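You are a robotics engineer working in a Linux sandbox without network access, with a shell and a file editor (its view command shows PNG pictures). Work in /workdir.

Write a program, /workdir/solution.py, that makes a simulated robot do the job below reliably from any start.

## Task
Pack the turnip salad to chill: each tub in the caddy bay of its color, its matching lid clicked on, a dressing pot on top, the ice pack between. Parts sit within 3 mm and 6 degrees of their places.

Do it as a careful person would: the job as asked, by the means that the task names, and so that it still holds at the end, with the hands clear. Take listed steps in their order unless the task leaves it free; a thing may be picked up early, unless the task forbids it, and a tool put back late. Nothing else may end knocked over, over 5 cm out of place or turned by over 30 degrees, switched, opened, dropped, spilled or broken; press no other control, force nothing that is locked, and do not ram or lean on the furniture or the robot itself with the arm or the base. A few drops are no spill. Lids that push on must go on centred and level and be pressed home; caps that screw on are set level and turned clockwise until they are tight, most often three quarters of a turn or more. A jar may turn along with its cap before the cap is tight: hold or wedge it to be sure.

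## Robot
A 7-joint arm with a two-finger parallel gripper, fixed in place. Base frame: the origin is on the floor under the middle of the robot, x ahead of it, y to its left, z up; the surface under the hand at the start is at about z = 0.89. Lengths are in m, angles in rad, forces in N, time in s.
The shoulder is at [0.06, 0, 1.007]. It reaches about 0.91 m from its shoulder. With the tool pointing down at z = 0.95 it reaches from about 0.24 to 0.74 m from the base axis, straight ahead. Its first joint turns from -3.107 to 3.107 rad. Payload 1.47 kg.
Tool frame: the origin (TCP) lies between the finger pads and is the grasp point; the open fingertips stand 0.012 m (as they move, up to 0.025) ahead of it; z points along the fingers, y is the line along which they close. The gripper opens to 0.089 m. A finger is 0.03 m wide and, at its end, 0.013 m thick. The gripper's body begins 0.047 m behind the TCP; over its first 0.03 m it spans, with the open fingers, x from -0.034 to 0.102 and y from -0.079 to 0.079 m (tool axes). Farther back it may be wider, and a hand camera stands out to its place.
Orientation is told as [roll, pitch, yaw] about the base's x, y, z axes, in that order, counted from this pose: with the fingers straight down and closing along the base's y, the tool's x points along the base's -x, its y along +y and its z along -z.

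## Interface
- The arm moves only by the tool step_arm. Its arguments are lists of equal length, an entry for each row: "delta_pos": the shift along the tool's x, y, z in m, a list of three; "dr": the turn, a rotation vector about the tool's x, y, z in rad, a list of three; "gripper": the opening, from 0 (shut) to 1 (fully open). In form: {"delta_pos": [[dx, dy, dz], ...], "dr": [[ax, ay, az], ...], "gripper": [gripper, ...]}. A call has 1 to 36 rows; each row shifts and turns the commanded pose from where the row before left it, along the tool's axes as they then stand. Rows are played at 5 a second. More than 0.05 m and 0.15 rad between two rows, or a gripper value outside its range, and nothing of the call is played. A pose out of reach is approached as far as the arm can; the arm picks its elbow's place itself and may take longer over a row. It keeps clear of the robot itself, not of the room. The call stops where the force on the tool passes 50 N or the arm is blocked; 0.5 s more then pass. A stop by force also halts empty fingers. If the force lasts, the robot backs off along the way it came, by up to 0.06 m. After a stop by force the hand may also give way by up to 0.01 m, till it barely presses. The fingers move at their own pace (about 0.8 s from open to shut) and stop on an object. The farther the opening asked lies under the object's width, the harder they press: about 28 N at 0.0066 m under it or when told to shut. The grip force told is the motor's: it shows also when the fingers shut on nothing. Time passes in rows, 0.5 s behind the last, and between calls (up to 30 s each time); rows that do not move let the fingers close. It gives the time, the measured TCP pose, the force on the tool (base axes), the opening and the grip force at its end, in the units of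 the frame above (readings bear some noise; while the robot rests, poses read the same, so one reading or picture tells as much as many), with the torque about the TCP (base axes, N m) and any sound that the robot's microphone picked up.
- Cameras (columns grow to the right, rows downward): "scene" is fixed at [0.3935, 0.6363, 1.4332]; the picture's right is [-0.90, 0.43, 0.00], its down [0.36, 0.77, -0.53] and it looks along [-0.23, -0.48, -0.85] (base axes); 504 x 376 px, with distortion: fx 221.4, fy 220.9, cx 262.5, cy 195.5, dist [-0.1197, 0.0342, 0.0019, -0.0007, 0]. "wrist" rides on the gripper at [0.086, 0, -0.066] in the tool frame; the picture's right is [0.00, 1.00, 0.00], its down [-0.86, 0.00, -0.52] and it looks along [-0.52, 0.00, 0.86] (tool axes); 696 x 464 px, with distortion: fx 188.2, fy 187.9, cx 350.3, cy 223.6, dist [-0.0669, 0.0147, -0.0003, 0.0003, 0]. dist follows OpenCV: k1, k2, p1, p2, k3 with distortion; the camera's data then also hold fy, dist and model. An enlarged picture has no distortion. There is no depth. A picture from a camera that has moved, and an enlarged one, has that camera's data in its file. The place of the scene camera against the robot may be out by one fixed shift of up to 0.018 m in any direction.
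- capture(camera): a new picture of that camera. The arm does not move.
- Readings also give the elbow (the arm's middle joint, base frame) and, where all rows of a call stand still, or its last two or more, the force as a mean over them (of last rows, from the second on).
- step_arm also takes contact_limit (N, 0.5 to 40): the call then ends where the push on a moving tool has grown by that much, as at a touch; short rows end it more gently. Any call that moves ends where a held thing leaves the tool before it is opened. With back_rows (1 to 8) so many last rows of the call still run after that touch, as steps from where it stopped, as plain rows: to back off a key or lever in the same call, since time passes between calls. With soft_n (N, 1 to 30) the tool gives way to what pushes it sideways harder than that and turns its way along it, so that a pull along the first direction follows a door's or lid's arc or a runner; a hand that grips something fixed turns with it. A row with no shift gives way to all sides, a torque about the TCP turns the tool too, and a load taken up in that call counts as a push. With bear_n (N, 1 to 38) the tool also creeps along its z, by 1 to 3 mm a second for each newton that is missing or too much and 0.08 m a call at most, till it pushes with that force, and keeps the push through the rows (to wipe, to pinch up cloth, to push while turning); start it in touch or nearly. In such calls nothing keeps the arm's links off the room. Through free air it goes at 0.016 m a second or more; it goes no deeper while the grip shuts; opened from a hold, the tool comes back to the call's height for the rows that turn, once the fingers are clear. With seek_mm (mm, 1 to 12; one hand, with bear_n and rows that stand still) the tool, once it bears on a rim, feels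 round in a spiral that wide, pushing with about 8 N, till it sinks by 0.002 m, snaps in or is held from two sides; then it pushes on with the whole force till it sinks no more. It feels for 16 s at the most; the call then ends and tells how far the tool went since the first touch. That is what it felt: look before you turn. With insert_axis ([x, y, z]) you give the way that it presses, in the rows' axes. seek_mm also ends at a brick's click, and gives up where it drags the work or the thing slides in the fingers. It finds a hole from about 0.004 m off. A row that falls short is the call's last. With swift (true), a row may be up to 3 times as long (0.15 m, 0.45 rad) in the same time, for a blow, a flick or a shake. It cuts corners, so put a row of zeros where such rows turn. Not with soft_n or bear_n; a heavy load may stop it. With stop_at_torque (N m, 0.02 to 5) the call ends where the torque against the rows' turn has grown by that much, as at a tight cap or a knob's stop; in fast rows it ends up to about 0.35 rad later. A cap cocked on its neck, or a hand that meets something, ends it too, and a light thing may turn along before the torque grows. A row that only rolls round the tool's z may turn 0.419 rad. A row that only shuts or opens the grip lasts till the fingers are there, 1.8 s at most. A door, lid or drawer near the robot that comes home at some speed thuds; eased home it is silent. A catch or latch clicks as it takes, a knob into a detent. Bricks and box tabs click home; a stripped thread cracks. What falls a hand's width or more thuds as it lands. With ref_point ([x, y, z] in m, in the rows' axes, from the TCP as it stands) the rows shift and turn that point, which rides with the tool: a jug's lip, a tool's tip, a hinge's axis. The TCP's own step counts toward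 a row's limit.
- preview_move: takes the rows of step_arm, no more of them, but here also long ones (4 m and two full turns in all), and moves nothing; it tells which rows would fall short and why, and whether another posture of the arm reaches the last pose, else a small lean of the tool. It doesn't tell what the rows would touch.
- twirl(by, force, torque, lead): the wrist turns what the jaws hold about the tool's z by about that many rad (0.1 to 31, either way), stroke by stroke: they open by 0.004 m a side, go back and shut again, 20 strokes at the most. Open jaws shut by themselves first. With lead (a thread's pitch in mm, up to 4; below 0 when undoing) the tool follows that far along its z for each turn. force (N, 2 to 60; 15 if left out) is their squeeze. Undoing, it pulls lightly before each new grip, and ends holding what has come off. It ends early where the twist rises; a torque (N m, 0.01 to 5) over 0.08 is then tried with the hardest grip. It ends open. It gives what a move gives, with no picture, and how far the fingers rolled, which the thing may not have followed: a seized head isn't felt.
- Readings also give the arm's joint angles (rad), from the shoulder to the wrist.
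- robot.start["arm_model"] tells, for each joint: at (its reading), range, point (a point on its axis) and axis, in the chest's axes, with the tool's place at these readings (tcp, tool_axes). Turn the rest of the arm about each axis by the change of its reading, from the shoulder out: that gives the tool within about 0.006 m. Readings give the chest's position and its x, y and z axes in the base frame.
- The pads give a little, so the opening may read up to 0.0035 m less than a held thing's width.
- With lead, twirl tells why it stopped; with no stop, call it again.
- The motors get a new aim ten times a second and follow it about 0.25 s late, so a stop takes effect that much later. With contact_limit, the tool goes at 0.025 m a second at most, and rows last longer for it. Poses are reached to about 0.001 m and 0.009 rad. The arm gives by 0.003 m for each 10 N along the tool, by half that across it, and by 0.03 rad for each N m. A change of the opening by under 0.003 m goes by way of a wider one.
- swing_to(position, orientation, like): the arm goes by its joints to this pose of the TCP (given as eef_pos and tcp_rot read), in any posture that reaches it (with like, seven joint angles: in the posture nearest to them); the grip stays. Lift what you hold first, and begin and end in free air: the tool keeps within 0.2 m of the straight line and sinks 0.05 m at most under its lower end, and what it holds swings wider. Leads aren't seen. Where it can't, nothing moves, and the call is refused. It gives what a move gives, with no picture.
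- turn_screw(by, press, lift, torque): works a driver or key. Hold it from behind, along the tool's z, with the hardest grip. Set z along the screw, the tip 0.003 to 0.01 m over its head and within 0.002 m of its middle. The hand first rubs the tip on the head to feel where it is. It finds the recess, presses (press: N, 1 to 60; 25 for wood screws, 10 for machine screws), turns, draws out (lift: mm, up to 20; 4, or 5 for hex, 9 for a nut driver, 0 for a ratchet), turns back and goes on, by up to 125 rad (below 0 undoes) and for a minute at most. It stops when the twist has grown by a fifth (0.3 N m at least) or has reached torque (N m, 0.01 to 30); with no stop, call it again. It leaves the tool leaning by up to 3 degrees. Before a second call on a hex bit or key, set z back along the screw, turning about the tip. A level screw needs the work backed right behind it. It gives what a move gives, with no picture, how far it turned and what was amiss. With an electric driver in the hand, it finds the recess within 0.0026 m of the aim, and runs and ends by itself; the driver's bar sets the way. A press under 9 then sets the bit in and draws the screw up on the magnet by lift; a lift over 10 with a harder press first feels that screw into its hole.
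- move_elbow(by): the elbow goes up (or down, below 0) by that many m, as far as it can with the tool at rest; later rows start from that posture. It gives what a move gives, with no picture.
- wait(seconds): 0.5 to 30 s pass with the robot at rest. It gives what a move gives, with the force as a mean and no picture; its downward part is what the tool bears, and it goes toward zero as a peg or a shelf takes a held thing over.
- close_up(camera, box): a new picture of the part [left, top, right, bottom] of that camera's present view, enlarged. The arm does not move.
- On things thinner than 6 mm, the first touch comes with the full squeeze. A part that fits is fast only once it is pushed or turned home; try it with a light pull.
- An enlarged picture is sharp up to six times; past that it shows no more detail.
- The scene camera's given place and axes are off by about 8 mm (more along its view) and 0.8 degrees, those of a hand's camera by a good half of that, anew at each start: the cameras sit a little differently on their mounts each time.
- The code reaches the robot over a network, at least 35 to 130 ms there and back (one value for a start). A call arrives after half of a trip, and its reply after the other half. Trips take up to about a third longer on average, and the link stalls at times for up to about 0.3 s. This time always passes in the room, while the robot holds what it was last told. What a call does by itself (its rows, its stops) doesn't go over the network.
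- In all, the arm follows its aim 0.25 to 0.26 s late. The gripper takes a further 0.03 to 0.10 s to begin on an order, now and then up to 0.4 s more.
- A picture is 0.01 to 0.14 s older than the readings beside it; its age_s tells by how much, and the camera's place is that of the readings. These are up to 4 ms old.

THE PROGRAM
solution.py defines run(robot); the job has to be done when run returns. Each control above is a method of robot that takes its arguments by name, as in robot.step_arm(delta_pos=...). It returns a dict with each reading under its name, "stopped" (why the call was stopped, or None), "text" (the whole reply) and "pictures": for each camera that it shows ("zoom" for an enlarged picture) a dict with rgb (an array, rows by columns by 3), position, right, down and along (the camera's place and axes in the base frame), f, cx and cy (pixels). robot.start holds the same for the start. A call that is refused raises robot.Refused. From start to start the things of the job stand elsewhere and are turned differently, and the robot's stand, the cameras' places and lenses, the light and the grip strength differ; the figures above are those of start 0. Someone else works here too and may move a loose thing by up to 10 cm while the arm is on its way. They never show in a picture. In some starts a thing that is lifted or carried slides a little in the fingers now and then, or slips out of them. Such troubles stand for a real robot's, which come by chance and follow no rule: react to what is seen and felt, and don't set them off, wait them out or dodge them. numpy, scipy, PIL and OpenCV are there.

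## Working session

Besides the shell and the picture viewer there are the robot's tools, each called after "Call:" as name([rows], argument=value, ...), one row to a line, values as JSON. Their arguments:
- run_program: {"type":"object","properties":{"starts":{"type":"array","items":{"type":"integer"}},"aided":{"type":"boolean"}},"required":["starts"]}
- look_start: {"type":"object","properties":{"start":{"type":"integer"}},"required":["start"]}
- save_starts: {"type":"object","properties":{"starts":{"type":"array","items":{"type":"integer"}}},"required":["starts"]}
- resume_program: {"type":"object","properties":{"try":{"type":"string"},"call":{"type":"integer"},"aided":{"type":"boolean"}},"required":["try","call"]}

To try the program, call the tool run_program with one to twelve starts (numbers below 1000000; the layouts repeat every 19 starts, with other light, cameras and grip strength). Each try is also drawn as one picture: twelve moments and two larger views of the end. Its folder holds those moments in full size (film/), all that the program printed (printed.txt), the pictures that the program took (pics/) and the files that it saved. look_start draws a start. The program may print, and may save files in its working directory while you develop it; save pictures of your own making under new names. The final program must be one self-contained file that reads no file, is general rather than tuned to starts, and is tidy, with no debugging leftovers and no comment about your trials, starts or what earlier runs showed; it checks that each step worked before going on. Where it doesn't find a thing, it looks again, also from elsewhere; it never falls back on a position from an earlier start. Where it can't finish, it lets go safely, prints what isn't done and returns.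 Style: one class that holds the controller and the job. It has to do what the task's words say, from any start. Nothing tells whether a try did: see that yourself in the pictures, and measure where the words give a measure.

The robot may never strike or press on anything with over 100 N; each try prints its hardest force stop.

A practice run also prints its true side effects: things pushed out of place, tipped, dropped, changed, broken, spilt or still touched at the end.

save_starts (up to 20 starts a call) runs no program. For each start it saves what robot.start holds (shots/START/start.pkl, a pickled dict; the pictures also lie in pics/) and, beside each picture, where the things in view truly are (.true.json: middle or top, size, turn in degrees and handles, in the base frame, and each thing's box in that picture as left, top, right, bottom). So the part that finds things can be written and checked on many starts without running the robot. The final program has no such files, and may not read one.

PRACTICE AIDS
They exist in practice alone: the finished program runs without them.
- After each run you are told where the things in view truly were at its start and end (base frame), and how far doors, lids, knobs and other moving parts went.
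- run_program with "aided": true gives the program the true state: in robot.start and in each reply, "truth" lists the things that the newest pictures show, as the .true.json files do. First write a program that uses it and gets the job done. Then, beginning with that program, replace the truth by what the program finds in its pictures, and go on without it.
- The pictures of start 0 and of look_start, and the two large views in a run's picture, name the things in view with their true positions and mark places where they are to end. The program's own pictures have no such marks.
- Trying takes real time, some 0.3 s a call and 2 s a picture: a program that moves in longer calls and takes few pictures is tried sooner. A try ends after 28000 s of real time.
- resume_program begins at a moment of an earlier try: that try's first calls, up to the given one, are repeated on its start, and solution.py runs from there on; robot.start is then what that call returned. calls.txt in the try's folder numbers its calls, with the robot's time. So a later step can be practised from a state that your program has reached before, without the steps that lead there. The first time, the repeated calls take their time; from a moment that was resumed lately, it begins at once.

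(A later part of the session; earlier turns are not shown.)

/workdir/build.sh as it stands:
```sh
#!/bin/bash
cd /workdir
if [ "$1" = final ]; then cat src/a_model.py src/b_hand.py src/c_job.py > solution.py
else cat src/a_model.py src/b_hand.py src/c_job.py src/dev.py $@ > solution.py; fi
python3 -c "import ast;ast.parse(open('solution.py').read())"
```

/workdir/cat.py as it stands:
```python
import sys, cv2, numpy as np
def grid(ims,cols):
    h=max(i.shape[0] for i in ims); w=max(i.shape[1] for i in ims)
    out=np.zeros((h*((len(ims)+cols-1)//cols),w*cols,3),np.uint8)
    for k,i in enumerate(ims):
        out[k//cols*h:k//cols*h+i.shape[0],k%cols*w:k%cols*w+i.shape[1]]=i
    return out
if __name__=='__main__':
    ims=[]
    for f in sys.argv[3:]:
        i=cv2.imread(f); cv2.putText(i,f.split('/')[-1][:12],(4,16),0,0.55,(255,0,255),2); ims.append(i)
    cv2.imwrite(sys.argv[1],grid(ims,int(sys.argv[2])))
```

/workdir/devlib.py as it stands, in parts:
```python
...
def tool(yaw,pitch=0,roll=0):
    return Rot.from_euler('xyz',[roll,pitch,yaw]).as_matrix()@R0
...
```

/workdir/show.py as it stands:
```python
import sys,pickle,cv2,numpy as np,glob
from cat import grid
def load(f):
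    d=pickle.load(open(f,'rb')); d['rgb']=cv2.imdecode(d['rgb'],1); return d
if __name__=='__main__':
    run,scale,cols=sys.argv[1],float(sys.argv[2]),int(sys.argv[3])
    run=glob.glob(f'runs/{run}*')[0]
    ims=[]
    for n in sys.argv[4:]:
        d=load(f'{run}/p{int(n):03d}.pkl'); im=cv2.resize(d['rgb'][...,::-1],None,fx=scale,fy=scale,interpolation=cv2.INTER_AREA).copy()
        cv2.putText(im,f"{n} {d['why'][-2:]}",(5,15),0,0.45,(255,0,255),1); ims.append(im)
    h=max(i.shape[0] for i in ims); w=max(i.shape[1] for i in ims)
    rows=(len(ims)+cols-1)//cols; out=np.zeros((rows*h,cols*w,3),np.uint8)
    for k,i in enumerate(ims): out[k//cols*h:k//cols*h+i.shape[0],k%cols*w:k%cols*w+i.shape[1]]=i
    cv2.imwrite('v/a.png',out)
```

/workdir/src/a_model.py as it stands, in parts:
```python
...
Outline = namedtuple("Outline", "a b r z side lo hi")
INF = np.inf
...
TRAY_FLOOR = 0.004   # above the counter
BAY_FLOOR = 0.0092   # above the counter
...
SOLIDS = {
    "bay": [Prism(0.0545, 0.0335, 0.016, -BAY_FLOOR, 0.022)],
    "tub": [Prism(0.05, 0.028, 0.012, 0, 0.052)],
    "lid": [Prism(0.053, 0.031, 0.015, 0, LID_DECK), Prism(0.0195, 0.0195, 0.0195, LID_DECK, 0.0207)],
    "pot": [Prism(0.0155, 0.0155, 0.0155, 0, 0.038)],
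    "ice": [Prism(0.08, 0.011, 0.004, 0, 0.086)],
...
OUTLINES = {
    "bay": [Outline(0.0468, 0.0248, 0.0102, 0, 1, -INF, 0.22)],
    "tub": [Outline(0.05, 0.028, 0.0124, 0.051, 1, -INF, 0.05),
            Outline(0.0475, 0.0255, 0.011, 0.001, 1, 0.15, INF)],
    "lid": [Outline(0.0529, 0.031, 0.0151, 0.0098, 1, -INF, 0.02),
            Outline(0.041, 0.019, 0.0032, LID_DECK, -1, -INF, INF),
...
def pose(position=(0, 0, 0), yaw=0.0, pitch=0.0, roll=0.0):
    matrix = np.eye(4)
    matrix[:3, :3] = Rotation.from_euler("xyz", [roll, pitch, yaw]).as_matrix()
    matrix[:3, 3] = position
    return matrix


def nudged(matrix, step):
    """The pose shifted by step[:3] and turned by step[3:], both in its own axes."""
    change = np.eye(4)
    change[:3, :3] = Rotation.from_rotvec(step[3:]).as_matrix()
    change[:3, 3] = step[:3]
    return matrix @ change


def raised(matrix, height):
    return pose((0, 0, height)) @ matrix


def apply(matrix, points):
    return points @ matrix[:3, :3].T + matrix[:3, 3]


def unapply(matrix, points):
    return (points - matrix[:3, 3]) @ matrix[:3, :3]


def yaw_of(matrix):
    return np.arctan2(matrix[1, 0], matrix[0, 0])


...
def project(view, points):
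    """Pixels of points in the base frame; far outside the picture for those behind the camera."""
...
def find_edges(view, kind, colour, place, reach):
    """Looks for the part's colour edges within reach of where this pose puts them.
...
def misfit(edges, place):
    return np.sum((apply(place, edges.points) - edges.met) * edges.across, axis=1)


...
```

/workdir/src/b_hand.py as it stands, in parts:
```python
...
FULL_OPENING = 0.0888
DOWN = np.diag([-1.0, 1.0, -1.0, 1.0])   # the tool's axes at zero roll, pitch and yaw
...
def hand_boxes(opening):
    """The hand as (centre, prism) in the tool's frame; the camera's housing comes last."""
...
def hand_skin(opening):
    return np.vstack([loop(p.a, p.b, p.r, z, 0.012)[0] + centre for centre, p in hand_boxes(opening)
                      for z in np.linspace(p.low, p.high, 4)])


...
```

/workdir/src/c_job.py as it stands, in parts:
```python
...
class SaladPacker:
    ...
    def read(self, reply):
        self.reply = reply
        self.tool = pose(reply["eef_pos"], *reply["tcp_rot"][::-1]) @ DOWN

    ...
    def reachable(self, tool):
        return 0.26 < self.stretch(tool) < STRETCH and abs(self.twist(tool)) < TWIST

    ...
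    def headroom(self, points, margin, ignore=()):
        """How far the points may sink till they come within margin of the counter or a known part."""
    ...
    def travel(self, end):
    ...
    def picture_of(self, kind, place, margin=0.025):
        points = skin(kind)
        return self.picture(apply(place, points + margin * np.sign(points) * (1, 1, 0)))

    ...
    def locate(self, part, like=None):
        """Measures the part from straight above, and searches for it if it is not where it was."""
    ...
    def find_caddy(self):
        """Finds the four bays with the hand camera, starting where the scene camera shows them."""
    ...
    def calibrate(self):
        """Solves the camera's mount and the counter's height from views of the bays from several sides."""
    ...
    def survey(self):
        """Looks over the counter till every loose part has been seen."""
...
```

Call:
run_program(starts=[0], aided=true)

```text
start 0: the program ran to its end; ended at 191 s after 175 calls; force stops 0; side effects: salad tub red is still touched; picture: runs/009_start0/film.png
truly, at the start (base frame, m): stoneware caddy middle [0.364, 0.283, 0.905], turned -48.0 degrees; red salad tub middle [0.129, 0.442, 0.92], turned -44.0 degrees; dressing pot middle [0.18, 0.354, 0.913], turned -46.0 degrees; yellow salad tub middle [0.103, 0.6, 0.92], turned -45.0 degrees; dressing pot middle [0.214, 0.387, 0.913], turned -46.0 degrees; green salad tub middle [0.194, 0.506, 0.92], turned -46.0 degrees; dressing pot middle [0.247, 0.419, 0.913], turned -46.0 degrees; blue salad tub middle [0.037, 0.535, 0.92], turned -47.0 degrees; dressing pot middle [0.281, 0.452, 0.913], turned -46.0 degrees; ice pack middle [0.511, 0.137, 0.937], turned 49.0 degrees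; red tub lid middle [0.718, 0.02, 0.904], turned -42.0 degrees; yellow tub lid middle [0.657, -0.051, 0.904], turned -41.0 degrees; green tub lid middle [0.555, 0.037, 0.904], turned -40.0 degrees; blue tub lid middle [0.616, 0.108, 0.904], turned -39.0 degrees; tub tray middle [0.138, 0.497, 0.896], turned -46.0 degrees; salad bowl lid middle [0.405, 0.616, 0.9], turned 155.0 degrees
truly, at the end (base frame, m): stoneware caddy middle [0.364, 0.283, 0.905], turned -48.0 degrees; red salad tub middle [0.431, 0.303, 1.021], turned -48.0 degrees; dressing pot middle [0.18, 0.354, 0.913], turned -46.0 degrees; yellow salad tub middle [0.103, 0.6, 0.92], turned -45.0 degrees; dressing pot middle [0.214, 0.387, 0.913], turned -46.0 degrees; green salad tub middle [0.194, 0.506, 0.92], turned -46.0 degrees; dressing pot middle [0.247, 0.419, 0.913], turned -46.0 degrees; blue salad tub middle [0.037, 0.535, 0.92], turned -47.0 degrees; dressing pot middle [0.281, 0.452, 0.913], turned -46.0 degrees; ice pack middle [0.511, 0.137, 0.937], turned 49.0 degrees; red tub lid middle [0.718, 0.02, 0.904], turned -42.0 degrees; yellow tub lid middle [0.657, -0.051, 0.904], turned -41.0 degrees; green tub lid middle [0.555, 0.037, 0.904], turned -40.0 degrees; blue tub lid middle [0.616, 0.108, 0.904], turned -39.0 degrees; sponge middle [0.658, 0.247, 0.906]; measuring teaspoon middle [0.664, 0.455, 0.897], turned -120.0 degrees
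truly, parts that move: processor speed dial turns from 0 (shut) to 100 (open) degrees: 0 at the start, 0 to 0 on the way, 0 at the end
8986 tilt 0.0 err [-0.3 -0.1 -0.4] yaw 0.4 truetilt 0
  p24 grip red tub d [-0.   0.1 -0. ] [-0.1  0.1 -0. ] pitch -0.0 err [ 2.5 -2.  -0.6] yaw 0.8 truetilt 0
  lower False gap nan off [-0.4  0.4 19.6] j [0.674, 0.031, 0.202, 2.007, -0.016, 1.107, -1.421]
  p25 update red bay True sc 0.91 sp 0.13 z 0.8986 tilt 0.0 err [-0.2  0.2 -0.4] yaw 0.4 truetilt 0
the red tub does not go into its place
  p26 update red bay True sc 0.97 sp 0.14 z 0.8986 tilt 0.0 err [-0.1  0.2 -0.4] yaw 0.4 truetilt 0
  p27 grip red tub d [ 0.  -0.1  0. ] [ 0.1 -0.   0. ] pitch -0.01 err [ 2.1 -2.5 -0.5] yaw -0.2 truetilt 0
  lower False gap nan off [ 1.4  0.1 17.4] j [0.658, 0.037, 0.216, 2.009, -0.017, 1.1, -1.424]
  p28 update red bay True sc 1.00 sp 0.12 z 0.8986 tilt 0.0 err [-0.2 -0.  -0.4] yaw 0.4 truetilt 0
  p29 grip red tub d [ 0. -0.  0.] [ 0. -0.  0.] pitch -0.01 err [ 1.7 -2.8 -0.4] yaw 0.4 truetilt 0
  lower False gap nan off [-0.1  0.9 19.6] j [0.646, 0.03, 0.23, 2.009, -0.016, 1.101, -1.422]
  p30 update red bay True sc 0.99 sp 0.11 z 0.8986 tilt 0.0 err [-0.2 -0.1 -0.4] yaw 0.4 truetilt 0
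  p31 grip red tub d [-0.1  0.   0. ] [-0.1  0.1 -0. ] pitch -0.0 err [ 2.5 -2.9 -0.6] yaw 0.5 truetilt 0
  lower False gap nan off [ 1.1 -0.5 16.9] j [0.632, 0.031, 0.243, 2.016, -0.019, 1.094, -1.424]
  p32 update red bay True sc 1.00 sp 0.12 z 0.8986 tilt 0.0 err [-0.3  0.  -0.4] yaw 0.4 truetilt 0
the red tub does not go into its place
  p33 update red bay True sc 1.00 sp 0.14 z 0.8986 tilt 0.0 err [-0.2  0.  -0.4] yaw 0.4 truetilt 0
  p34 grip red tub d [ 0.1 -0.  -0. ] [ 0.  -0.1  0. ] pitch -0.0 err [ 2.1 -2.4 -0. ] yaw 0.7 truetilt 0
  lower False gap nan off [ 0.5 -1.2 16.3] j [0.618, 0.031, 0.255, 2.018, -0.017, 1.094, -1.426]
  p35 update red bay True sc 0.99 sp 0.14 z 0.8986 tilt 0.0 err [-0.5  0.2 -0.4] yaw 0.5 truetilt 0
  p36 grip red tub d [-0.  0. -0.] [-0.1  0.  -0. ] pitch -0.01 err [ 2.3 -2.5 -0.9] yaw 0.5 truetilt 0
  lower False gap nan off [-0.6  0.3 19.7] j [0.611, 0.03, 0.267, 2.011, -0.016, 1.105, -1.422]
  p37 update red bay True sc 1.00 sp 0.12 z 0.8986 tilt 0.0 err [-0.2  0.  -0.4] yaw 0.5 truetilt 0
  p38 grip red tub d [ 0. -0.  0.] [ 0. -0.  0.] pitch -0.01 err [ 2.6 -1.9 -0.3] yaw -0.1 truetilt 1
  lower False gap nan off [ 0.8 -1.2 16.3] j [0.599, 0.03, 0.274, 2.021, -0.016, 1.089, -1.426]
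  p39 update red bay True sc 1.00 sp 0.13 z 0.8986 tilt 0.0 err [-0.6 -0.2 -0.4] yaw 0.5 truetilt 0
the red tub does not go into its place
gave up on the red tub
```

```bash
cd /workdir; head -50 runs/009_start0/printed.txt; python3 show.py 009 1 2 9 10 12 13
```

```text
  p0 discover red bay [0.375 0.359 0.895] err [ 4.1 -2.9 -3.6] yaw 0.4 truetilt 0
  p0 discover yellow bay [0.449 0.278 0.897] err [ 5.  -3.2 -2.3] yaw 0.2 truetilt 0
  p0 discover green bay [0.287 0.281 0.894] err [ 2.9 -3.9 -5.2] yaw 0.1 truetilt 0
  p0 discover blue bay [0.362 0.2   0.898] err [ 4.6 -4.1 -1.3] yaw 0.4 truetilt 0
  calib [-5.36  1.05 -0.78 -1.02 -0.56 -0.15 -0.6 ] (np.float64(0.07596539279943423), 20)
  p6 discover pot for the red lid [0.28  0.452 0.893] err [-0.9  0.2 -0.6] yaw 0.0 truetilt 0
  p6 discover pot for the yellow lid [0.18  0.353 0.893] err [-0.4 -0.9 -0.6] yaw 0.0 truetilt 0
  p6 discover pot for the green lid [0.213 0.386 0.893] err [-1.1 -0.9 -0.6] yaw 0.0 truetilt 0
  p6 discover pot for the blue lid [0.247 0.419 0.893] err [-0.5  0.2 -0.6] yaw 0.0 truetilt 0
  p6 discover ice pack [0.511 0.138 0.893] err [-0.1  0.6 -0.6] yaw 0.4 truetilt 0
  p7 discover red tub [0.131 0.443 0.896] err [ 0.6 -0.   1.8] yaw 0.7 truetilt 0
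  p7 discover yellow tub [0.103 0.599 0.893] err [-0.3 -0.7 -0.6] yaw 0.6 truetilt 0
  p7 discover blue tub [0.042 0.535 0.898] err [ 2.9 -0.5  3.8] yaw 0.4 truetilt 0
  p8 discover red lid [0.721 0.019 0.889] err [ 3.3 -0.7 -4.3] yaw 0.2 truetilt 0
  p8 discover yellow lid [ 0.659 -0.053  0.889] err [ 1.8 -2.2 -4.3] yaw 0.1 truetilt 0
  p8 discover green lid [0.555 0.037 0.893] err [-0.4 -0.1 -0.3] yaw 0.3 truetilt 0
  p8 discover blue lid [0.616 0.108 0.893] err [ 0.   0.2 -0.3] yaw 0.3 truetilt 0
  p9 discover green tub [0.193 0.508 0.898] err [-0.4  0.9  3.8] yaw 0.1 truetilt 0
  p10 update red tub True sc 1.00 sp 0.10 z 0.8934 tilt 0.0 err [-0.4 -0.5 -0.6] yaw 0.5 truetilt 0
  p11 update red tub True sc 0.72 sp 0.16 z 0.8934 tilt 0.0 err [-1.5  1.  -0.6] yaw 0.5 truetilt 0
  p12 update red bay True sc 1.00 sp 0.12 z 0.8986 tilt 0.0 err [-0.2  0.3 -0.4] yaw 0.3 truetilt 0
  p13 grip red tub d [-3.4  0.  -0. ] [ 0.   0.4 -0.2] pitch 0.01 err [ 2.3 -2.2 -0.7] yaw 0.5 truetilt 0
  lower False gap nan off [ 1.   0.1 18.6] j [0.757, 0.028, 0.117, 2.016, -0.016, 1.093, -1.424]
  p14 update red bay True sc 1.00 sp 0.12 z 0.8986 tilt 0.0 err [ 0.   0.1 -0.4] yaw 0.3 truetilt 0
  p15 grip red tub d [ 0.1  0.1 -0. ] [-0.1  0.1  0. ] pitch -0.0 err [ 2.2 -2.  -0.6] yaw 0.4 truetilt 0
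  lower False gap nan off [ 0.5 -0.1 18.1] j [0.738, 0.035, 0.134, 2.007, -0.009, 1.105, -1.429]
  p16 update red bay True sc 0.93 sp 0.13 z 0.8986 tilt 0.0 err [-0.2  0.2 -0.4] yaw 0.5 truetilt 0
  p17 grip red tub d [ 0.1 -0.  -0.1] [0.1 0.  0. ] pitch -0.01 err [ 2.8 -2.5 -0.7] yaw 0.3 truetilt 1
  lower False gap nan off [ 1.   0.2 18.6] j [0.721, 0.03, 0.154, 2.014, -0.014, 1.094, -1.424]
  p18 update red bay True sc 0.97 sp 0.13 z 0.8986 tilt 0.0 err [-0.1  0.2 -0.4] yaw 0.5 truetilt 0
the red tub does not go into its place
  p19 update red bay True sc 1.00 sp 0.12 z 0.8986 tilt 0.0 err [-0.1 -0.1 -0.4] yaw 0.4 truetilt 0
  p20 grip red tub d [0.1 0.  0.1] [-0.1 -0.2 -0.1] pitch -0.0 err [ 2.2 -1.8 -0. ] yaw 0.5 truetilt 0
  lower False gap nan off [ 0.7 -0.4 16.8] j [0.7, 0.031, 0.171, 2.016, -0.01, 1.094, -1.429]
  p21 update red bay True sc 1.00 sp 0.12 z 0.8986 tilt 0.0 err [-0.4 -0.1 -0.4] yaw 0.4 truetilt 0
  p22 grip red tub d [-0.1 -0.  -0. ] [0.1 0.1 0. ] pitch -0.01 err [ 2.9 -2.4 -0.6] yaw 0.4 truetilt 0
  lower False gap nan off [ 0.2  0.  18.7] j [0.686, 0.028, 0.188, 2.014, -0.012, 1.1, -1.426]
  p23 update red bay True sc 0.97 sp 0.14 z 0.8986 tilt 0.0 err [-0.3 -0.1 -0.4] yaw 0.4 truetilt 0
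  p24 grip red tub d [-0.   0.1 -0. ] [-0.1  0.1 -0. ] pitch -0.0 err [ 2.5 -2.  -0.6] yaw 0.8 truetilt 0
  lower False gap nan off [-0.4  0.4 19.6] j [0.674, 0.031, 0.202, 2.007, -0.016, 1.107, -1.421]
  p25 update red bay True sc 0.91 sp 0.13 z 0.8986 tilt 0.0 err [-0.2  0.2 -0.4] yaw 0.4 truetilt 0
the red tub does not go into its place
  p26 update red bay True sc 0.97 sp 0.14 z 0.8986 tilt 0.0 err [-0.1  0.2 -0.4] yaw 0.4 truetilt 0
  p27 grip red tub d [ 0.  -0.1  0. ] [ 0.1 -0.   0. ] pitch -0.01 err [ 2.1 -2.5 -0.5] yaw -0.2 truetilt 0
  lower False gap nan off [ 1.4  0.1 17.4] j [0.658, 0.037, 0.216, 2.009, -0.017, 1.1, -1.424]
  p28 update red bay True sc 1.00 sp 0.12 z 0.8986 tilt 0.0 err [-0.2 -0.  -0.4] yaw 0.4 truetilt 0
  p29 grip red tub d [ 0. -0.  0.] [ 0. -0.  0.] pitch -0.01 err [ 1.7 -2.8 -0.4] yaw 0.4 truetilt 0
  lower False gap nan off [-0.1  0.9 19.6] j [0.646, 0.03, 0.23, 2.009, -0.016, 1.101, -1.422]
  p30 update red bay True sc 0.99 sp 0.11 z 0.8986 tilt 0.0 err [-0.2 -0.1 -0.4] yaw 0.4 truetilt 0
  p31 grip red tub d [-0.1  0.   0. ] [-0.1  0.1 -0. ] pitch -0.0 err [ 2.5 -2.9 -0.6] yaw 0.5 truetilt 0
```

View /workdir/v/a.png

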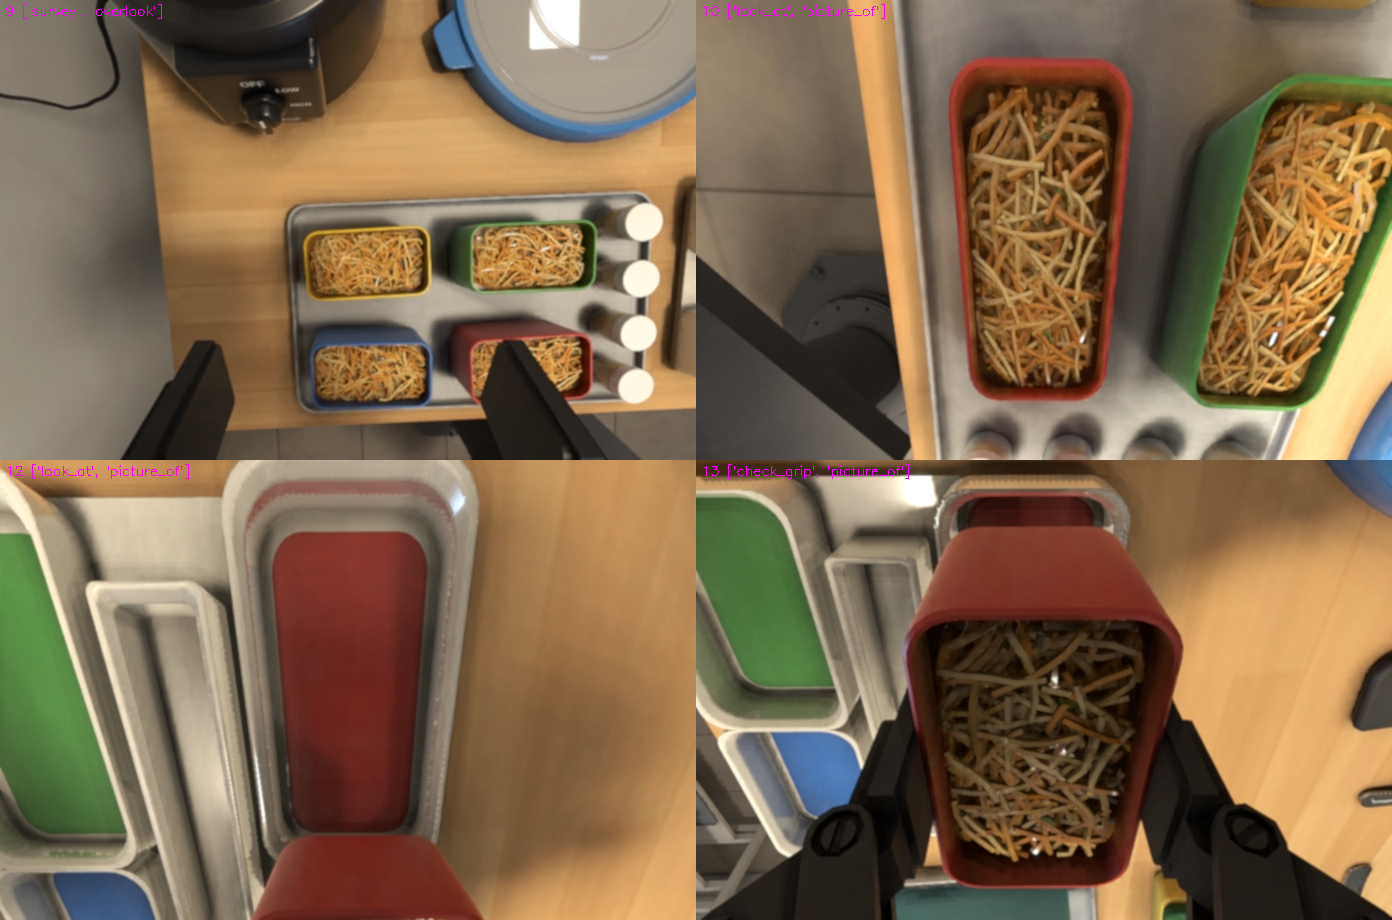

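```bash
cd /workdir; cat > off.py <<'E'
import sys,pickle,cv2,numpy as np,glob
import importlib.util
exec(open('src/a_model.py').read()+open('src/b_hand.py').read()+open('src/c_job.py').read())
np.set_printoptions(suppress=True,precision=4,linewidth=200)
def rundir(run):
    return sorted(glob.glob(f'runs/{run}*'))[0]
def V(run,n):
    f=run if n is None else f'{rundir(run)}/p{int(n):03d}.pkl'
    d=pickle.load(open(f,'rb')); d['rgb']=cv2.imdecode(d['rgb'],1).astype(np.float32)
    v=SimpleNamespace(**d)
    v.hand=[(v.tool@pose(c),p) for c,p in hand_boxes(v.reply['width'])[:-1]]; v.blockers=list(v.hand)
    return v
def canvas(v,s=2):
    return cv2.resize(v.rgb[...,::-1].astype(np.uint8),None,fx=s,fy=s,interpolation=cv2.INTER_CUBIC)
def dots(im,v,pts,col,s=2,r=1):
    for p in project(v,pts): 
        q=((p+.5)*s-.5)*16
        if np.all(np.abs(q)<1e6): cv2.circle(im,(int(q[0]),int(q[1])),16*r,col,-1,cv2.LINE_AA,4)
def overlay(v,kind,colour,P,im=None,s=2,reach=0.002):
    im=canvas(v,s) if im is None else im
    e=find_edges(v,kind,colour,P,reach)
    if e is not None:
        dots(im,v,apply(P,e.points),(255,255,255),s); dots(im,v,e.met[e.found],(255,0,255),s)
    return im
def save(ims,cols=2,f='v/a.png'):
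    from cat import grid
    cv2.imwrite(f,grid(ims,cols))
E
cat > t1.py <<'E'
from off import *
v=V('009',13); P=v.tool@v.grip
a=overlay(v,'tub','red',P,s=1,reach=.004)
v2=V('009',11); P2=v2.parts['red tub'][2]
b=overlay(v2,'tub','red',P2,s=1,reach=.004)
for vv,PP in ((v,P),(v2,P2)):
    e=find_edges(vv,'tub','red',PP,.005); m=misfit(e,PP)
    low=e.points[:,2]<.01
    print(np.c_[e.points[low]*1000,m[low]*1000,e.found[low]].round(1)); print(np.round(m[~low]*1000,1))
save([a,b])
E
python3 t1.py
```

```text
[[ 47.5 -13.3   1.   -1.6   0. ]
 [ 47.5 -10.9   1.   -1.7   0. ]
 [ 47.5  -8.5   1.   -1.6   0. ]
 [ 47.5  -6.    1.   -1.5   0. ]
 [ 47.5  -3.6   1.   -1.4   0. ]
 [ 47.5  -1.2   1.   -1.5   0. ]
 [ 47.5   1.2   1.   -1.7   0. ]
 [ 47.5   3.6   1.   -1.5   0. ]
 [ 47.5   6.    1.   -1.5   0. ]
 [ 47.5   8.5   1.   -1.5   0. ]
 [ 47.5  10.9   1.   -1.5   0. ]
 [ 47.5  13.3   1.   -1.6   0. ]
 [ 47.4  15.7   1.   -1.6   0. ]
 [ 46.9  18.1   1.   -2.1   1. ]
 [ 45.8  20.4   1.   -2.4   1. ]
 [ 47.4 -15.7   1.   -1.7   0. ]
 [ 46.9 -18.1   1.   -2.1   1. ]
 [ 45.8 -20.4   1.   -2.2   1. ]]
[ 0.1  0.1  0.2  0.1  0.3  0.3  0.1  0.1 -0.2 -0.2 -0.2 -0.2 -0.2 -0.2  0.   0.1  0.1 -0.1 -0.1  0.   0.  -0.  -0.  -0.1  0.1 -0.3 -0.3 -0.3 -0.3 -0.1 -0.  -0.1 -0.  -0.1 -1.3 -1.3 -1.3 -1.3 -1.3
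 -1.3 -1.3 -1.3 -1.3 -1.3 -1.3 -1.3 -1.3  0.2  0.2  0.2  0.1  0.  -0.1 -0.  -1.3 -1.3 -1.3 -1.1 -0.8 -0.6 -0.3 -0.2 -1.3 -1.3 -1.2 -1.1 -1.  -0.7 -0.4 -0.1]
[[ 47.5 -13.3   1.   -1.7   1. ]
 [ 47.5 -10.9   1.   -1.8   1. ]
 [ 47.5  -8.5   1.   -1.7   1. ]
 [ 47.5  -6.    1.   -1.6   1. ]
 [ 47.5  -3.6   1.   -1.8   1. ]
 [ 47.5  -1.2   1.   -1.8   1. ]
 [ 47.5   1.2   1.   -1.9   1. ]
 [ 47.5   3.6   1.   -1.4   1. ]
 [ 47.5   6.    1.   -1.9   1. ]
 [ 47.5   8.5   1.   -1.8   1. ]
 [ 47.5  10.9   1.   -1.9   1. ]
 [ 47.5  13.3   1.   -1.7   1. ]
 [ 47.4  15.7   1.   -1.7   1. ]
 [ 46.9  18.1   1.   -1.9   1. ]
 [ 45.8  20.4   1.   -2.2   1. ]
 [ 47.4 -15.7   1.   -2.    1. ]
 [ 46.9 -18.1   1.   -2.3   1. ]]
[ 0.1  0.1  0.2  0.3  0.4  0.3  0.4  0.4  0.3  0.3  0.3  0.4  0.4  0.4  0.4  0.5  0.5  0.5  0.4  0.4  0.4  0.4  0.4  0.5  0.6  0.5  0.4  0.4  0.4  0.4  0.4 -0.3 -0.3 -0.2 -0.2 -0.3 -0.3 -0.3 -0.2
 -0.3 -0.3 -0.2 -0.2 -0.3 -0.3 -0.3 -0.2 -0.2 -0.3 -0.3 -0.3 -0.3 -0.3 -0.2 -0.4 -0.3 -0.2 -0.3 -0.3 -0.4 -0.3 -0.4 -1.  -1.  -1.  -1.  -1.  -0.8 -0.8 -0.8 -0.7 -0.7 -0.7 -0.9 -1.   0.3  0.4  0.4
 -0.3 -0.4 -0.4 -0.4 -1.  -1.  -0.9 -0.8 -0.6 -0.4 -0.1  0.1 -1.  -1.1 -1.  -0.7 -0.7 -0.5 -0.5 -0.3]
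```

View /workdir/v/a.png

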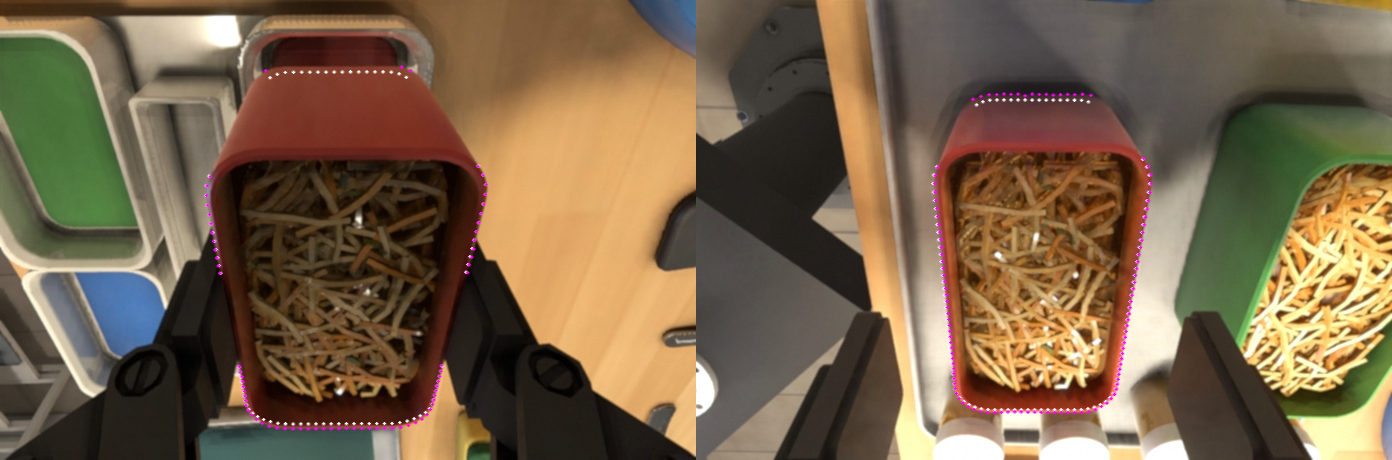

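```bash
cd /workdir; cat > src/x_geo.py <<'E'

class Geo(Dev):
    def run(self):
        self.find_caddy(); self.calibrate(); self.survey()
        for part in [self.tubs['red'],self.tubs['green'],self.pots['red'],self.pots['yellow'],self.bays['green'],self.bays['blue'],self.ice,self.lids['green'],self.lids['blue']]:
            self.locate(part); print('top',part.name,self.n-1)
            top=max(p.high for p in SOLIDS[part.kind])
            for yaw,pitch in ((0,0),(np.pi/2,0),(np.pi,0),(-np.pi/2,0),(np.pi,.5),(0,.5)):
                t=part.pose@pose(yaw=yaw)@pose((0,0,top+.03),pitch=pitch)@DOWN
                t=raised(t,max(0,-self.headroom(apply(t,hand_skin(FULL_OPENING)),.012)))
                if not self.reachable(t): continue
                try: self.travel(t)
                except RuntimeError as e: print(e); continue
                self.picture_of(part.kind,part.pose); print('side',part.name,self.n-1)
def run(robot): Geo(robot).run()
E
./build.sh src/x_geo.py
```

```text
(no output)
```

Call:
run_program(starts=[0], aided=true)

```text
start 0: the program ran to its end; ended at 253 s after 131 calls; force stops 0; side effects: none; picture: runs/010_start0/film.png
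truly, at the start (base frame, m): stoneware caddy middle [0.364, 0.283, 0.905], turned -48.0 degrees; red salad tub middle [0.129, 0.442, 0.92], turned -44.0 degrees; dressing pot middle [0.18, 0.354, 0.913], turned -46.0 degrees; yellow salad tub middle [0.103, 0.6, 0.92], turned -45.0 degrees; dressing pot middle [0.214, 0.387, 0.913], turned -46.0 degrees; green salad tub middle [0.194, 0.506, 0.92], turned -46.0 degrees; dressing pot middle [0.247, 0.419, 0.913], turned -46.0 degrees; blue salad tub middle [0.037, 0.535, 0.92], turned -47.0 degrees; dressing pot middle [0.281, 0.452, 0.913], turned -46.0 degrees; ice pack middle [0.511, 0.137, 0.937], turned 49.0 degrees; red tub lid middle [0.718, 0.02, 0.904], turned -42.0 degrees; yellow tub lid middle [0.657, -0.051, 0.904], turned -41.0 degrees; green tub lid middle [0.555, 0.037, 0.904], turned -40.0 degrees; blue tub lid middle [0.616, 0.108, 0.904], turned -39.0 degrees; tub tray middle [0.138, 0.497, 0.896], turned -46.0 degrees; salad bowl lid middle [0.405, 0.616, 0.9], turned 155.0 degrees
truly, at the end (base frame, m): stoneware caddy middle [0.364, 0.283, 0.905], turned -48.0 degrees; red salad tub middle [0.129, 0.442, 0.92], turned -44.0 degrees; dressing pot middle [0.18, 0.354, 0.913], turned -46.0 degrees; yellow salad tub middle [0.103, 0.6, 0.92], turned -45.0 degrees; dressing pot middle [0.214, 0.387, 0.913], turned -46.0 degrees; green salad tub middle [0.194, 0.506, 0.92], turned -46.0 degrees; dressing pot middle [0.247, 0.419, 0.913], turned -46.0 degrees; blue salad tub middle [0.037, 0.535, 0.92], turned -47.0 degrees; dressing pot middle [0.281, 0.452, 0.913], turned -46.0 degrees; ice pack middle [0.511, 0.137, 0.937], turned 49.0 degrees; red tub lid middle [0.718, 0.02, 0.904],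 turned -42.0 degrees; yellow tub lid middle [0.657, -0.051, 0.904], turned -41.0 degrees; green tub lid middle [0.555, 0.037, 0.904], turned -40.0 degrees; blue tub lid middle [0.616, 0.108, 0.904], turned -39.0 degrees; lid tray middle [0.613, 0.049, 0.896], turned -41.0 degrees; sponge middle [0.658, 0.247, 0.906]
truly, parts that move: processor speed dial turns from 0 (shut) to 100 (open) degrees: 0 at the start, 0 to 0 on the way, 0 at the end
he blue lid [0.248 0.42  0.893] err [ 0.9  0.5 -0.9] yaw 0.0 truetilt 0
  p8 discover red lid [0.722 0.02  0.889] err [ 3.5 -0.1 -4.6] yaw 0.3 truetilt 0
  p8 discover yellow lid [ 0.659 -0.053  0.889] err [ 1.9 -1.6 -4.6] yaw 0.1 truetilt 0
  p8 discover green lid [0.555 0.037 0.893] err [-0.4  0.3 -0.6] yaw 0.3 truetilt 0
  p8 discover blue lid [0.616 0.109 0.893] err [ 0.1  0.7 -0.6] yaw 0.3 truetilt 0
  p9 discover green tub [0.193 0.508 0.897] err [-0.4  1.3  3.3] yaw 0.2 truetilt 0
  p10 update red tub True sc 1.00 sp 0.09 z 0.8931 tilt 0.0 err [-0.3 -0.8 -0.9] yaw 0.5 truetilt 0
top red tub 10
side red tub 11
side red tub 12
side red tub 13
side red tub 14
side red tub 15
  p16 update green tub True sc 1.00 sp 0.09 z 0.8931 tilt 0.0 err [ 0.2 -0.5 -0.9] yaw 0.4 truetilt 0
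top green tub 16
side green tub 17
side green tub 18
side green tub 19
side green tub 20
side green tub 21
  p22 update pot for the red lid True sc 1.00 sp 0.11 z 0.8931 tilt 0.0 err [-0.1 -0.  -0.9] yaw 0.0 truetilt 0
top pot for the red lid 22
side pot for the red lid 23
side pot for the red lid 24
side pot for the red lid 25
side pot for the red lid 26
side pot for the red lid 27
  p28 update pot for the yellow lid True sc 1.00 sp 0.13 z 0.8931 tilt 0.0 err [-0.3 -0.3 -0.9] yaw 0.0 truetilt 0
top pot for the yellow lid 28
side pot for the yellow lid 29
side pot for the yellow lid 30
side pot for the yellow lid 31
side pot for the yellow lid 32
side pot for the yellow lid 33
  p34 update green bay True sc 1.00 sp 0.12 z 0.8983 tilt 0.0 err [ 0.3 -0.5 -0.7] yaw 0.5 truetilt 0
top green bay 34
side green bay 35
side green bay 36
side green bay 37
side green bay 38
side green bay 39
  p40 update blue bay True sc 0.79 sp 0.13 z 0.8983 tilt 0.0 err [ 0.5  0.3 -0.7] yaw 0.5 truetilt 0
top blue bay 40
side blue bay 41
side blue bay 42
side blue bay 43
side blue bay 44
side blue bay 45
  p46 update ice pack True sc 0.88 sp 0.23 z 0.8931 tilt 0.0 err [-0.6  0.3 -0.9] yaw 0.2 truetilt 0
top ice pack 46
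side ice pack 47
side ice pack 48
side ice pack 49
side ice pack 50
  p51 update green lid True sc 1.00 sp 0.07 z 0.8931 tilt 0.0 err [ 0.  -0.2 -0.6] yaw 0.2 truetilt 0
top green lid 51
side green lid 52
side green lid 53
side green lid 54
side green lid 55
side green lid 56
  p57 update blue lid True sc 0.99 sp 0.06 z 0.8931 tilt 0.0 err [-0.  -0.  -0.6] yaw 0.3 truetilt 0
top blue lid 57
side blue lid 58
side blue lid 59
side blue lid 60
side blue lid 61
side blue lid 62
side blue lid 63
```

```bash
cd /workdir; head -12 runs/010_start0/printed.txt; cat > t2.py <<'E'
from off import *
ims=[]
for n,name in [(12,'red tub'),(19,'green tub'),(23,'pot for the red lid'),(26,'pot for the red lid'),(47,'ice pack'),(48,'ice pack'),(52,'green lid'),(59,'blue lid')]:
    v=V('010',n); k,c,P,_=v.parts[name]
    ims.append(overlay(v,k,c,P,s=1,reach=.003))
save(ims)
E
python3 t2.py
```

```text
  p0 discover red bay [0.375 0.36  0.895] err [ 4.  -2.8 -3.7] yaw 0.4 truetilt 0
  p0 discover yellow bay [0.448 0.278 0.897] err [ 4.9 -3.1 -2.4] yaw 0.3 truetilt 0
  p0 discover green bay [0.287 0.281 0.894] err [ 2.7 -3.9 -5.3] yaw 0.1 truetilt 0
  p0 discover blue bay [0.362 0.2   0.898] err [ 4.5 -4.1 -1.2] yaw 0.2 truetilt 0
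  calib [-5.29  1.02 -0.38 -0.34 -1.06 -0.23 -0.9 ] (np.float64(0.09915300591564599), 20)
  p6 discover pot for the red lid [0.281 0.452 0.893] err [-0.2  0.3 -0.9] yaw 0.0 truetilt 0
  p6 discover pot for the yellow lid [0.214 0.386 0.893] err [-0.4 -0.7 -0.9] yaw 0.0 truetilt 0
  p6 discover pot for the green lid [0.18  0.353 0.893] err [ 0.2 -0.6 -0.9] yaw 0.0 truetilt 0
  p6 discover ice pack [0.511 0.137 0.893] err [ 0.1  0.3 -0.9] yaw 0.3 truetilt 0
  p7 discover red tub [0.128 0.441 0.893] err [-0.6 -1.  -0.9] yaw 0.8 truetilt 0
  p7 discover yellow tub [0.102 0.6   0.893] err [-0.9  0.2 -0.9] yaw 0.9 truetilt 0
  p7 discover blue tub [0.041 0.535 0.898] err [ 2.7 -0.   4.3] yaw 0.5 truetilt 0
```

View /workdir/v/a.png

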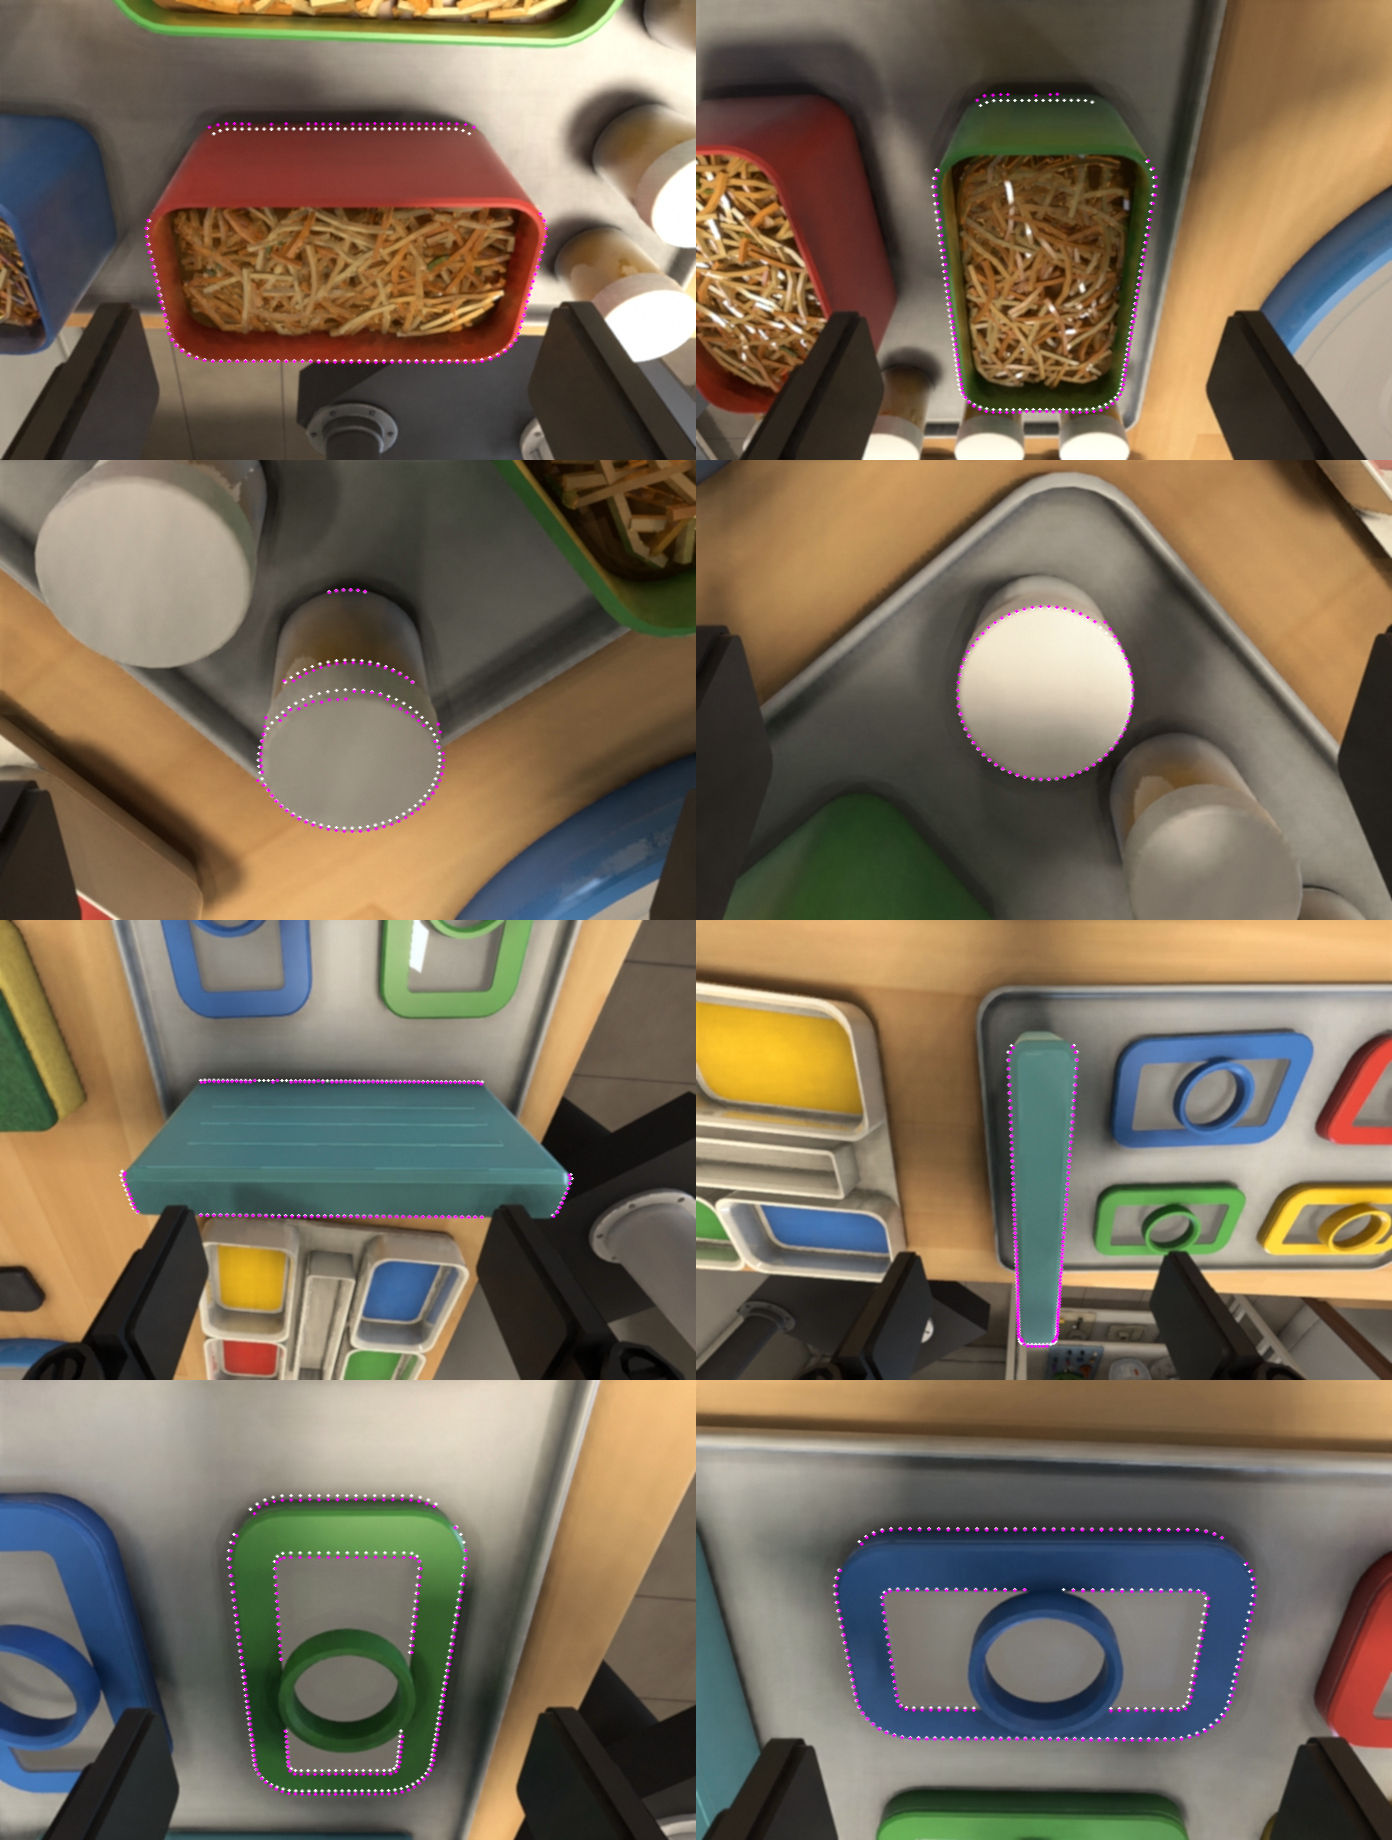

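```bash
cd /workdir; cat > ba3.py <<'E'
from off import *
import re
run='010'
rows=[(m[1],int(m[2])) for m in re.findall(r'^(top|side) (.*) (\d+)$',open(rundir(run)+'/printed.txt').read(),re.M)]
views={n:V(run,n) for _,n in rows}
last=views[rows[-1][1]]; mount0=last.mount
names=list(dict.fromkeys(n for n,_ in rows))
P0={n:last.parts[n][2] for n in names}; KC={n:last.parts[n][:2] for n in names}
OUTLINES['tub'][1]=Outline(.0495,.0275,.012,.001,1,.15,INF)
keys=[(k,i) for k in OUTLINES for i in range(len(OUTLINES[k]))]
G0={(k,i):np.array([*OUTLINES[k][i][:4],0.]) for k,i in keys}
def unpack(x):
    m=nudged(mount0,x[:6]); P={}
    for j,n in enumerate(names):
        z=.89+x[6]+(BAY_FLOOR if KC[n][0]=='bay' else TRAY_FLOOR)
        P[n]=pose((P0[n][0,3]+x[7+3*j],P0[n][1,3]+x[8+3*j],z),yaw_of(P0[n])+x[9+3*j])
    o=7+3*len(names)
    return m,P,{k:x[o+5*j:o+5*j+5] for j,k in enumerate(keys)}
x=np.zeros(7+3*len(names)+5*len(keys))
ORIG={k:list(v) for k,v in OUTLINES.items()}
for it,reach in enumerate((.002,.0015,.0015)):
    m,P,G=unpack(x); obs=[]
    for name,n in rows:
        v=views[n]; v.camera=v.tool@m; k,c=KC[name]
        v.blockers=list(v.hand)+[(p[2],pr) for o,p in last.parts.items() if o!=name and p[2] is not None and not(p[0]==k=='bay') for pr in SOLIDS[p[0]]]
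        for i,ol in enumerate(ORIG[k]):
            OUTLINES[k]=[ol]
            e=find_edges(v,k,c,P[name],reach); OUTLINES[k]=ORIG[k]
            if e is None or e.found.sum()<3: continue
            f=e.found; pts=e.points[f]
            core=np.clip(pts[:,:2],-np.array([ol.a-ol.r,ol.b-ol.r]),np.array([ol.a-ol.r,ol.b-ol.r])); nrm=(pts[:,:2]-core)/ol.r
            obs.append((name,n,(k,i),core/np.maximum([ol.a-ol.r,ol.b-ol.r],1e-9),nrm,unapply(v.camera,e.met[f]),e.across[f]@v.camera[:3,:3]))
    def res(x,split=False):
        m,P,G=unpack(x); out=[]
        for name,n,key,core,nrm,met,across in obs:
            a,b,r,z,bead=G0[key]+G[key]; side=ORIG[key[0]][key[1]].side
            if key[0]=='pot': b=r=a
            pts=np.c_[core*[a-r,b-r]+nrm*(r-bead*side),np.full(len(core),z)]
            out.append((np.sum((unapply(views[n].tool@m,apply(P[name],pts))-met)*across,axis=1)+bead)/.0002)
        if split: return out
        pri=np.concatenate([x[:6]/.005,[x[6]/.0001],x[7:7+3*len(names)]/.1,x[7+3*len(names):]/np.tile([.001,.001,.001,.001,.0003],len(keys))])
        return np.concatenate(out+[pri])
    s=least_squares(res,x,loss='soft_l1',x_scale=.001,max_nfev=12); x=s.x
    print(it,np.median(np.abs(s.fun))*.2,x[:7]*1000)
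m,P,G=unpack(x)
for k in keys: print(k,((G0[k]+G[k])*1000).round(2), 'med',np.round(np.median(np.abs(np.concatenate([r for r,o in zip(res(x,1),obs) if o[2]==k] or [[9]])))*.2,3))
for r,o in zip(res(x,1),obs):
    if np.median(np.abs(r))*.2>.25: print(o[:3],len(r),np.round(np.median(r)*.2,2),np.round(np.median(np.abs(r))*.2,2))
pickle.dump((m,P),open('v/ba3.pkl','wb'))
E
time python3 ba3.py
```

```text
0 0.09933638023211944 [ 0.2041 -0.0537 -0.5805 -0.3411 -2.7198  0.7929 -0.0216]
1 0.09920918305467044 [ 0.168  -0.0524 -0.5598 -0.3195 -2.5088  0.7014 -0.0212]
2 0.09922409695875567 [ 0.1632 -0.0582 -0.5537 -0.3533 -2.4796  0.6962 -0.0216]
('bay', 0) [47.   24.92 10.2  -0.56  0.71] med 0.103
('tub', 0) [50.1  28.02 12.26 50.13  2.38] med 0.107
('tub', 1) [49.89 27.94 12.3   2.37 -0.03] med 0.13
('lid', 0) [52.99 31.1  15.32  8.94  2.  ] med 0.088
('lid', 1) [41.   19.02  3.37 10.85 -0.35] med 0.108
('lid', 2) [52.73 30.86 14.96 -0.06  0.01] med 0.122
('pot', 0) [15.47 15.4  15.4  37.41 -0.18] med 0.103
('pot', 1) [15.63 15.5  15.5  29.02 -0.  ] med 0.07
('pot', 2) [14. 14. 14.  1.  0.] med 1.8
('ice', 0) [79.92 11.02  6.17 80.72  5.42] med 0.072
('ice', 1) [78.14 10.41  5.07  2.4   0.  ] med 0.103
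('pot for the yellow lid', 29, ('pot', 0)) 67 0.05 0.28
('green lid', 52, ('lid', 0)) 103 -0.17 0.26
real	0m38.877s
user	0m43.719s
sys	0m1.064s
```

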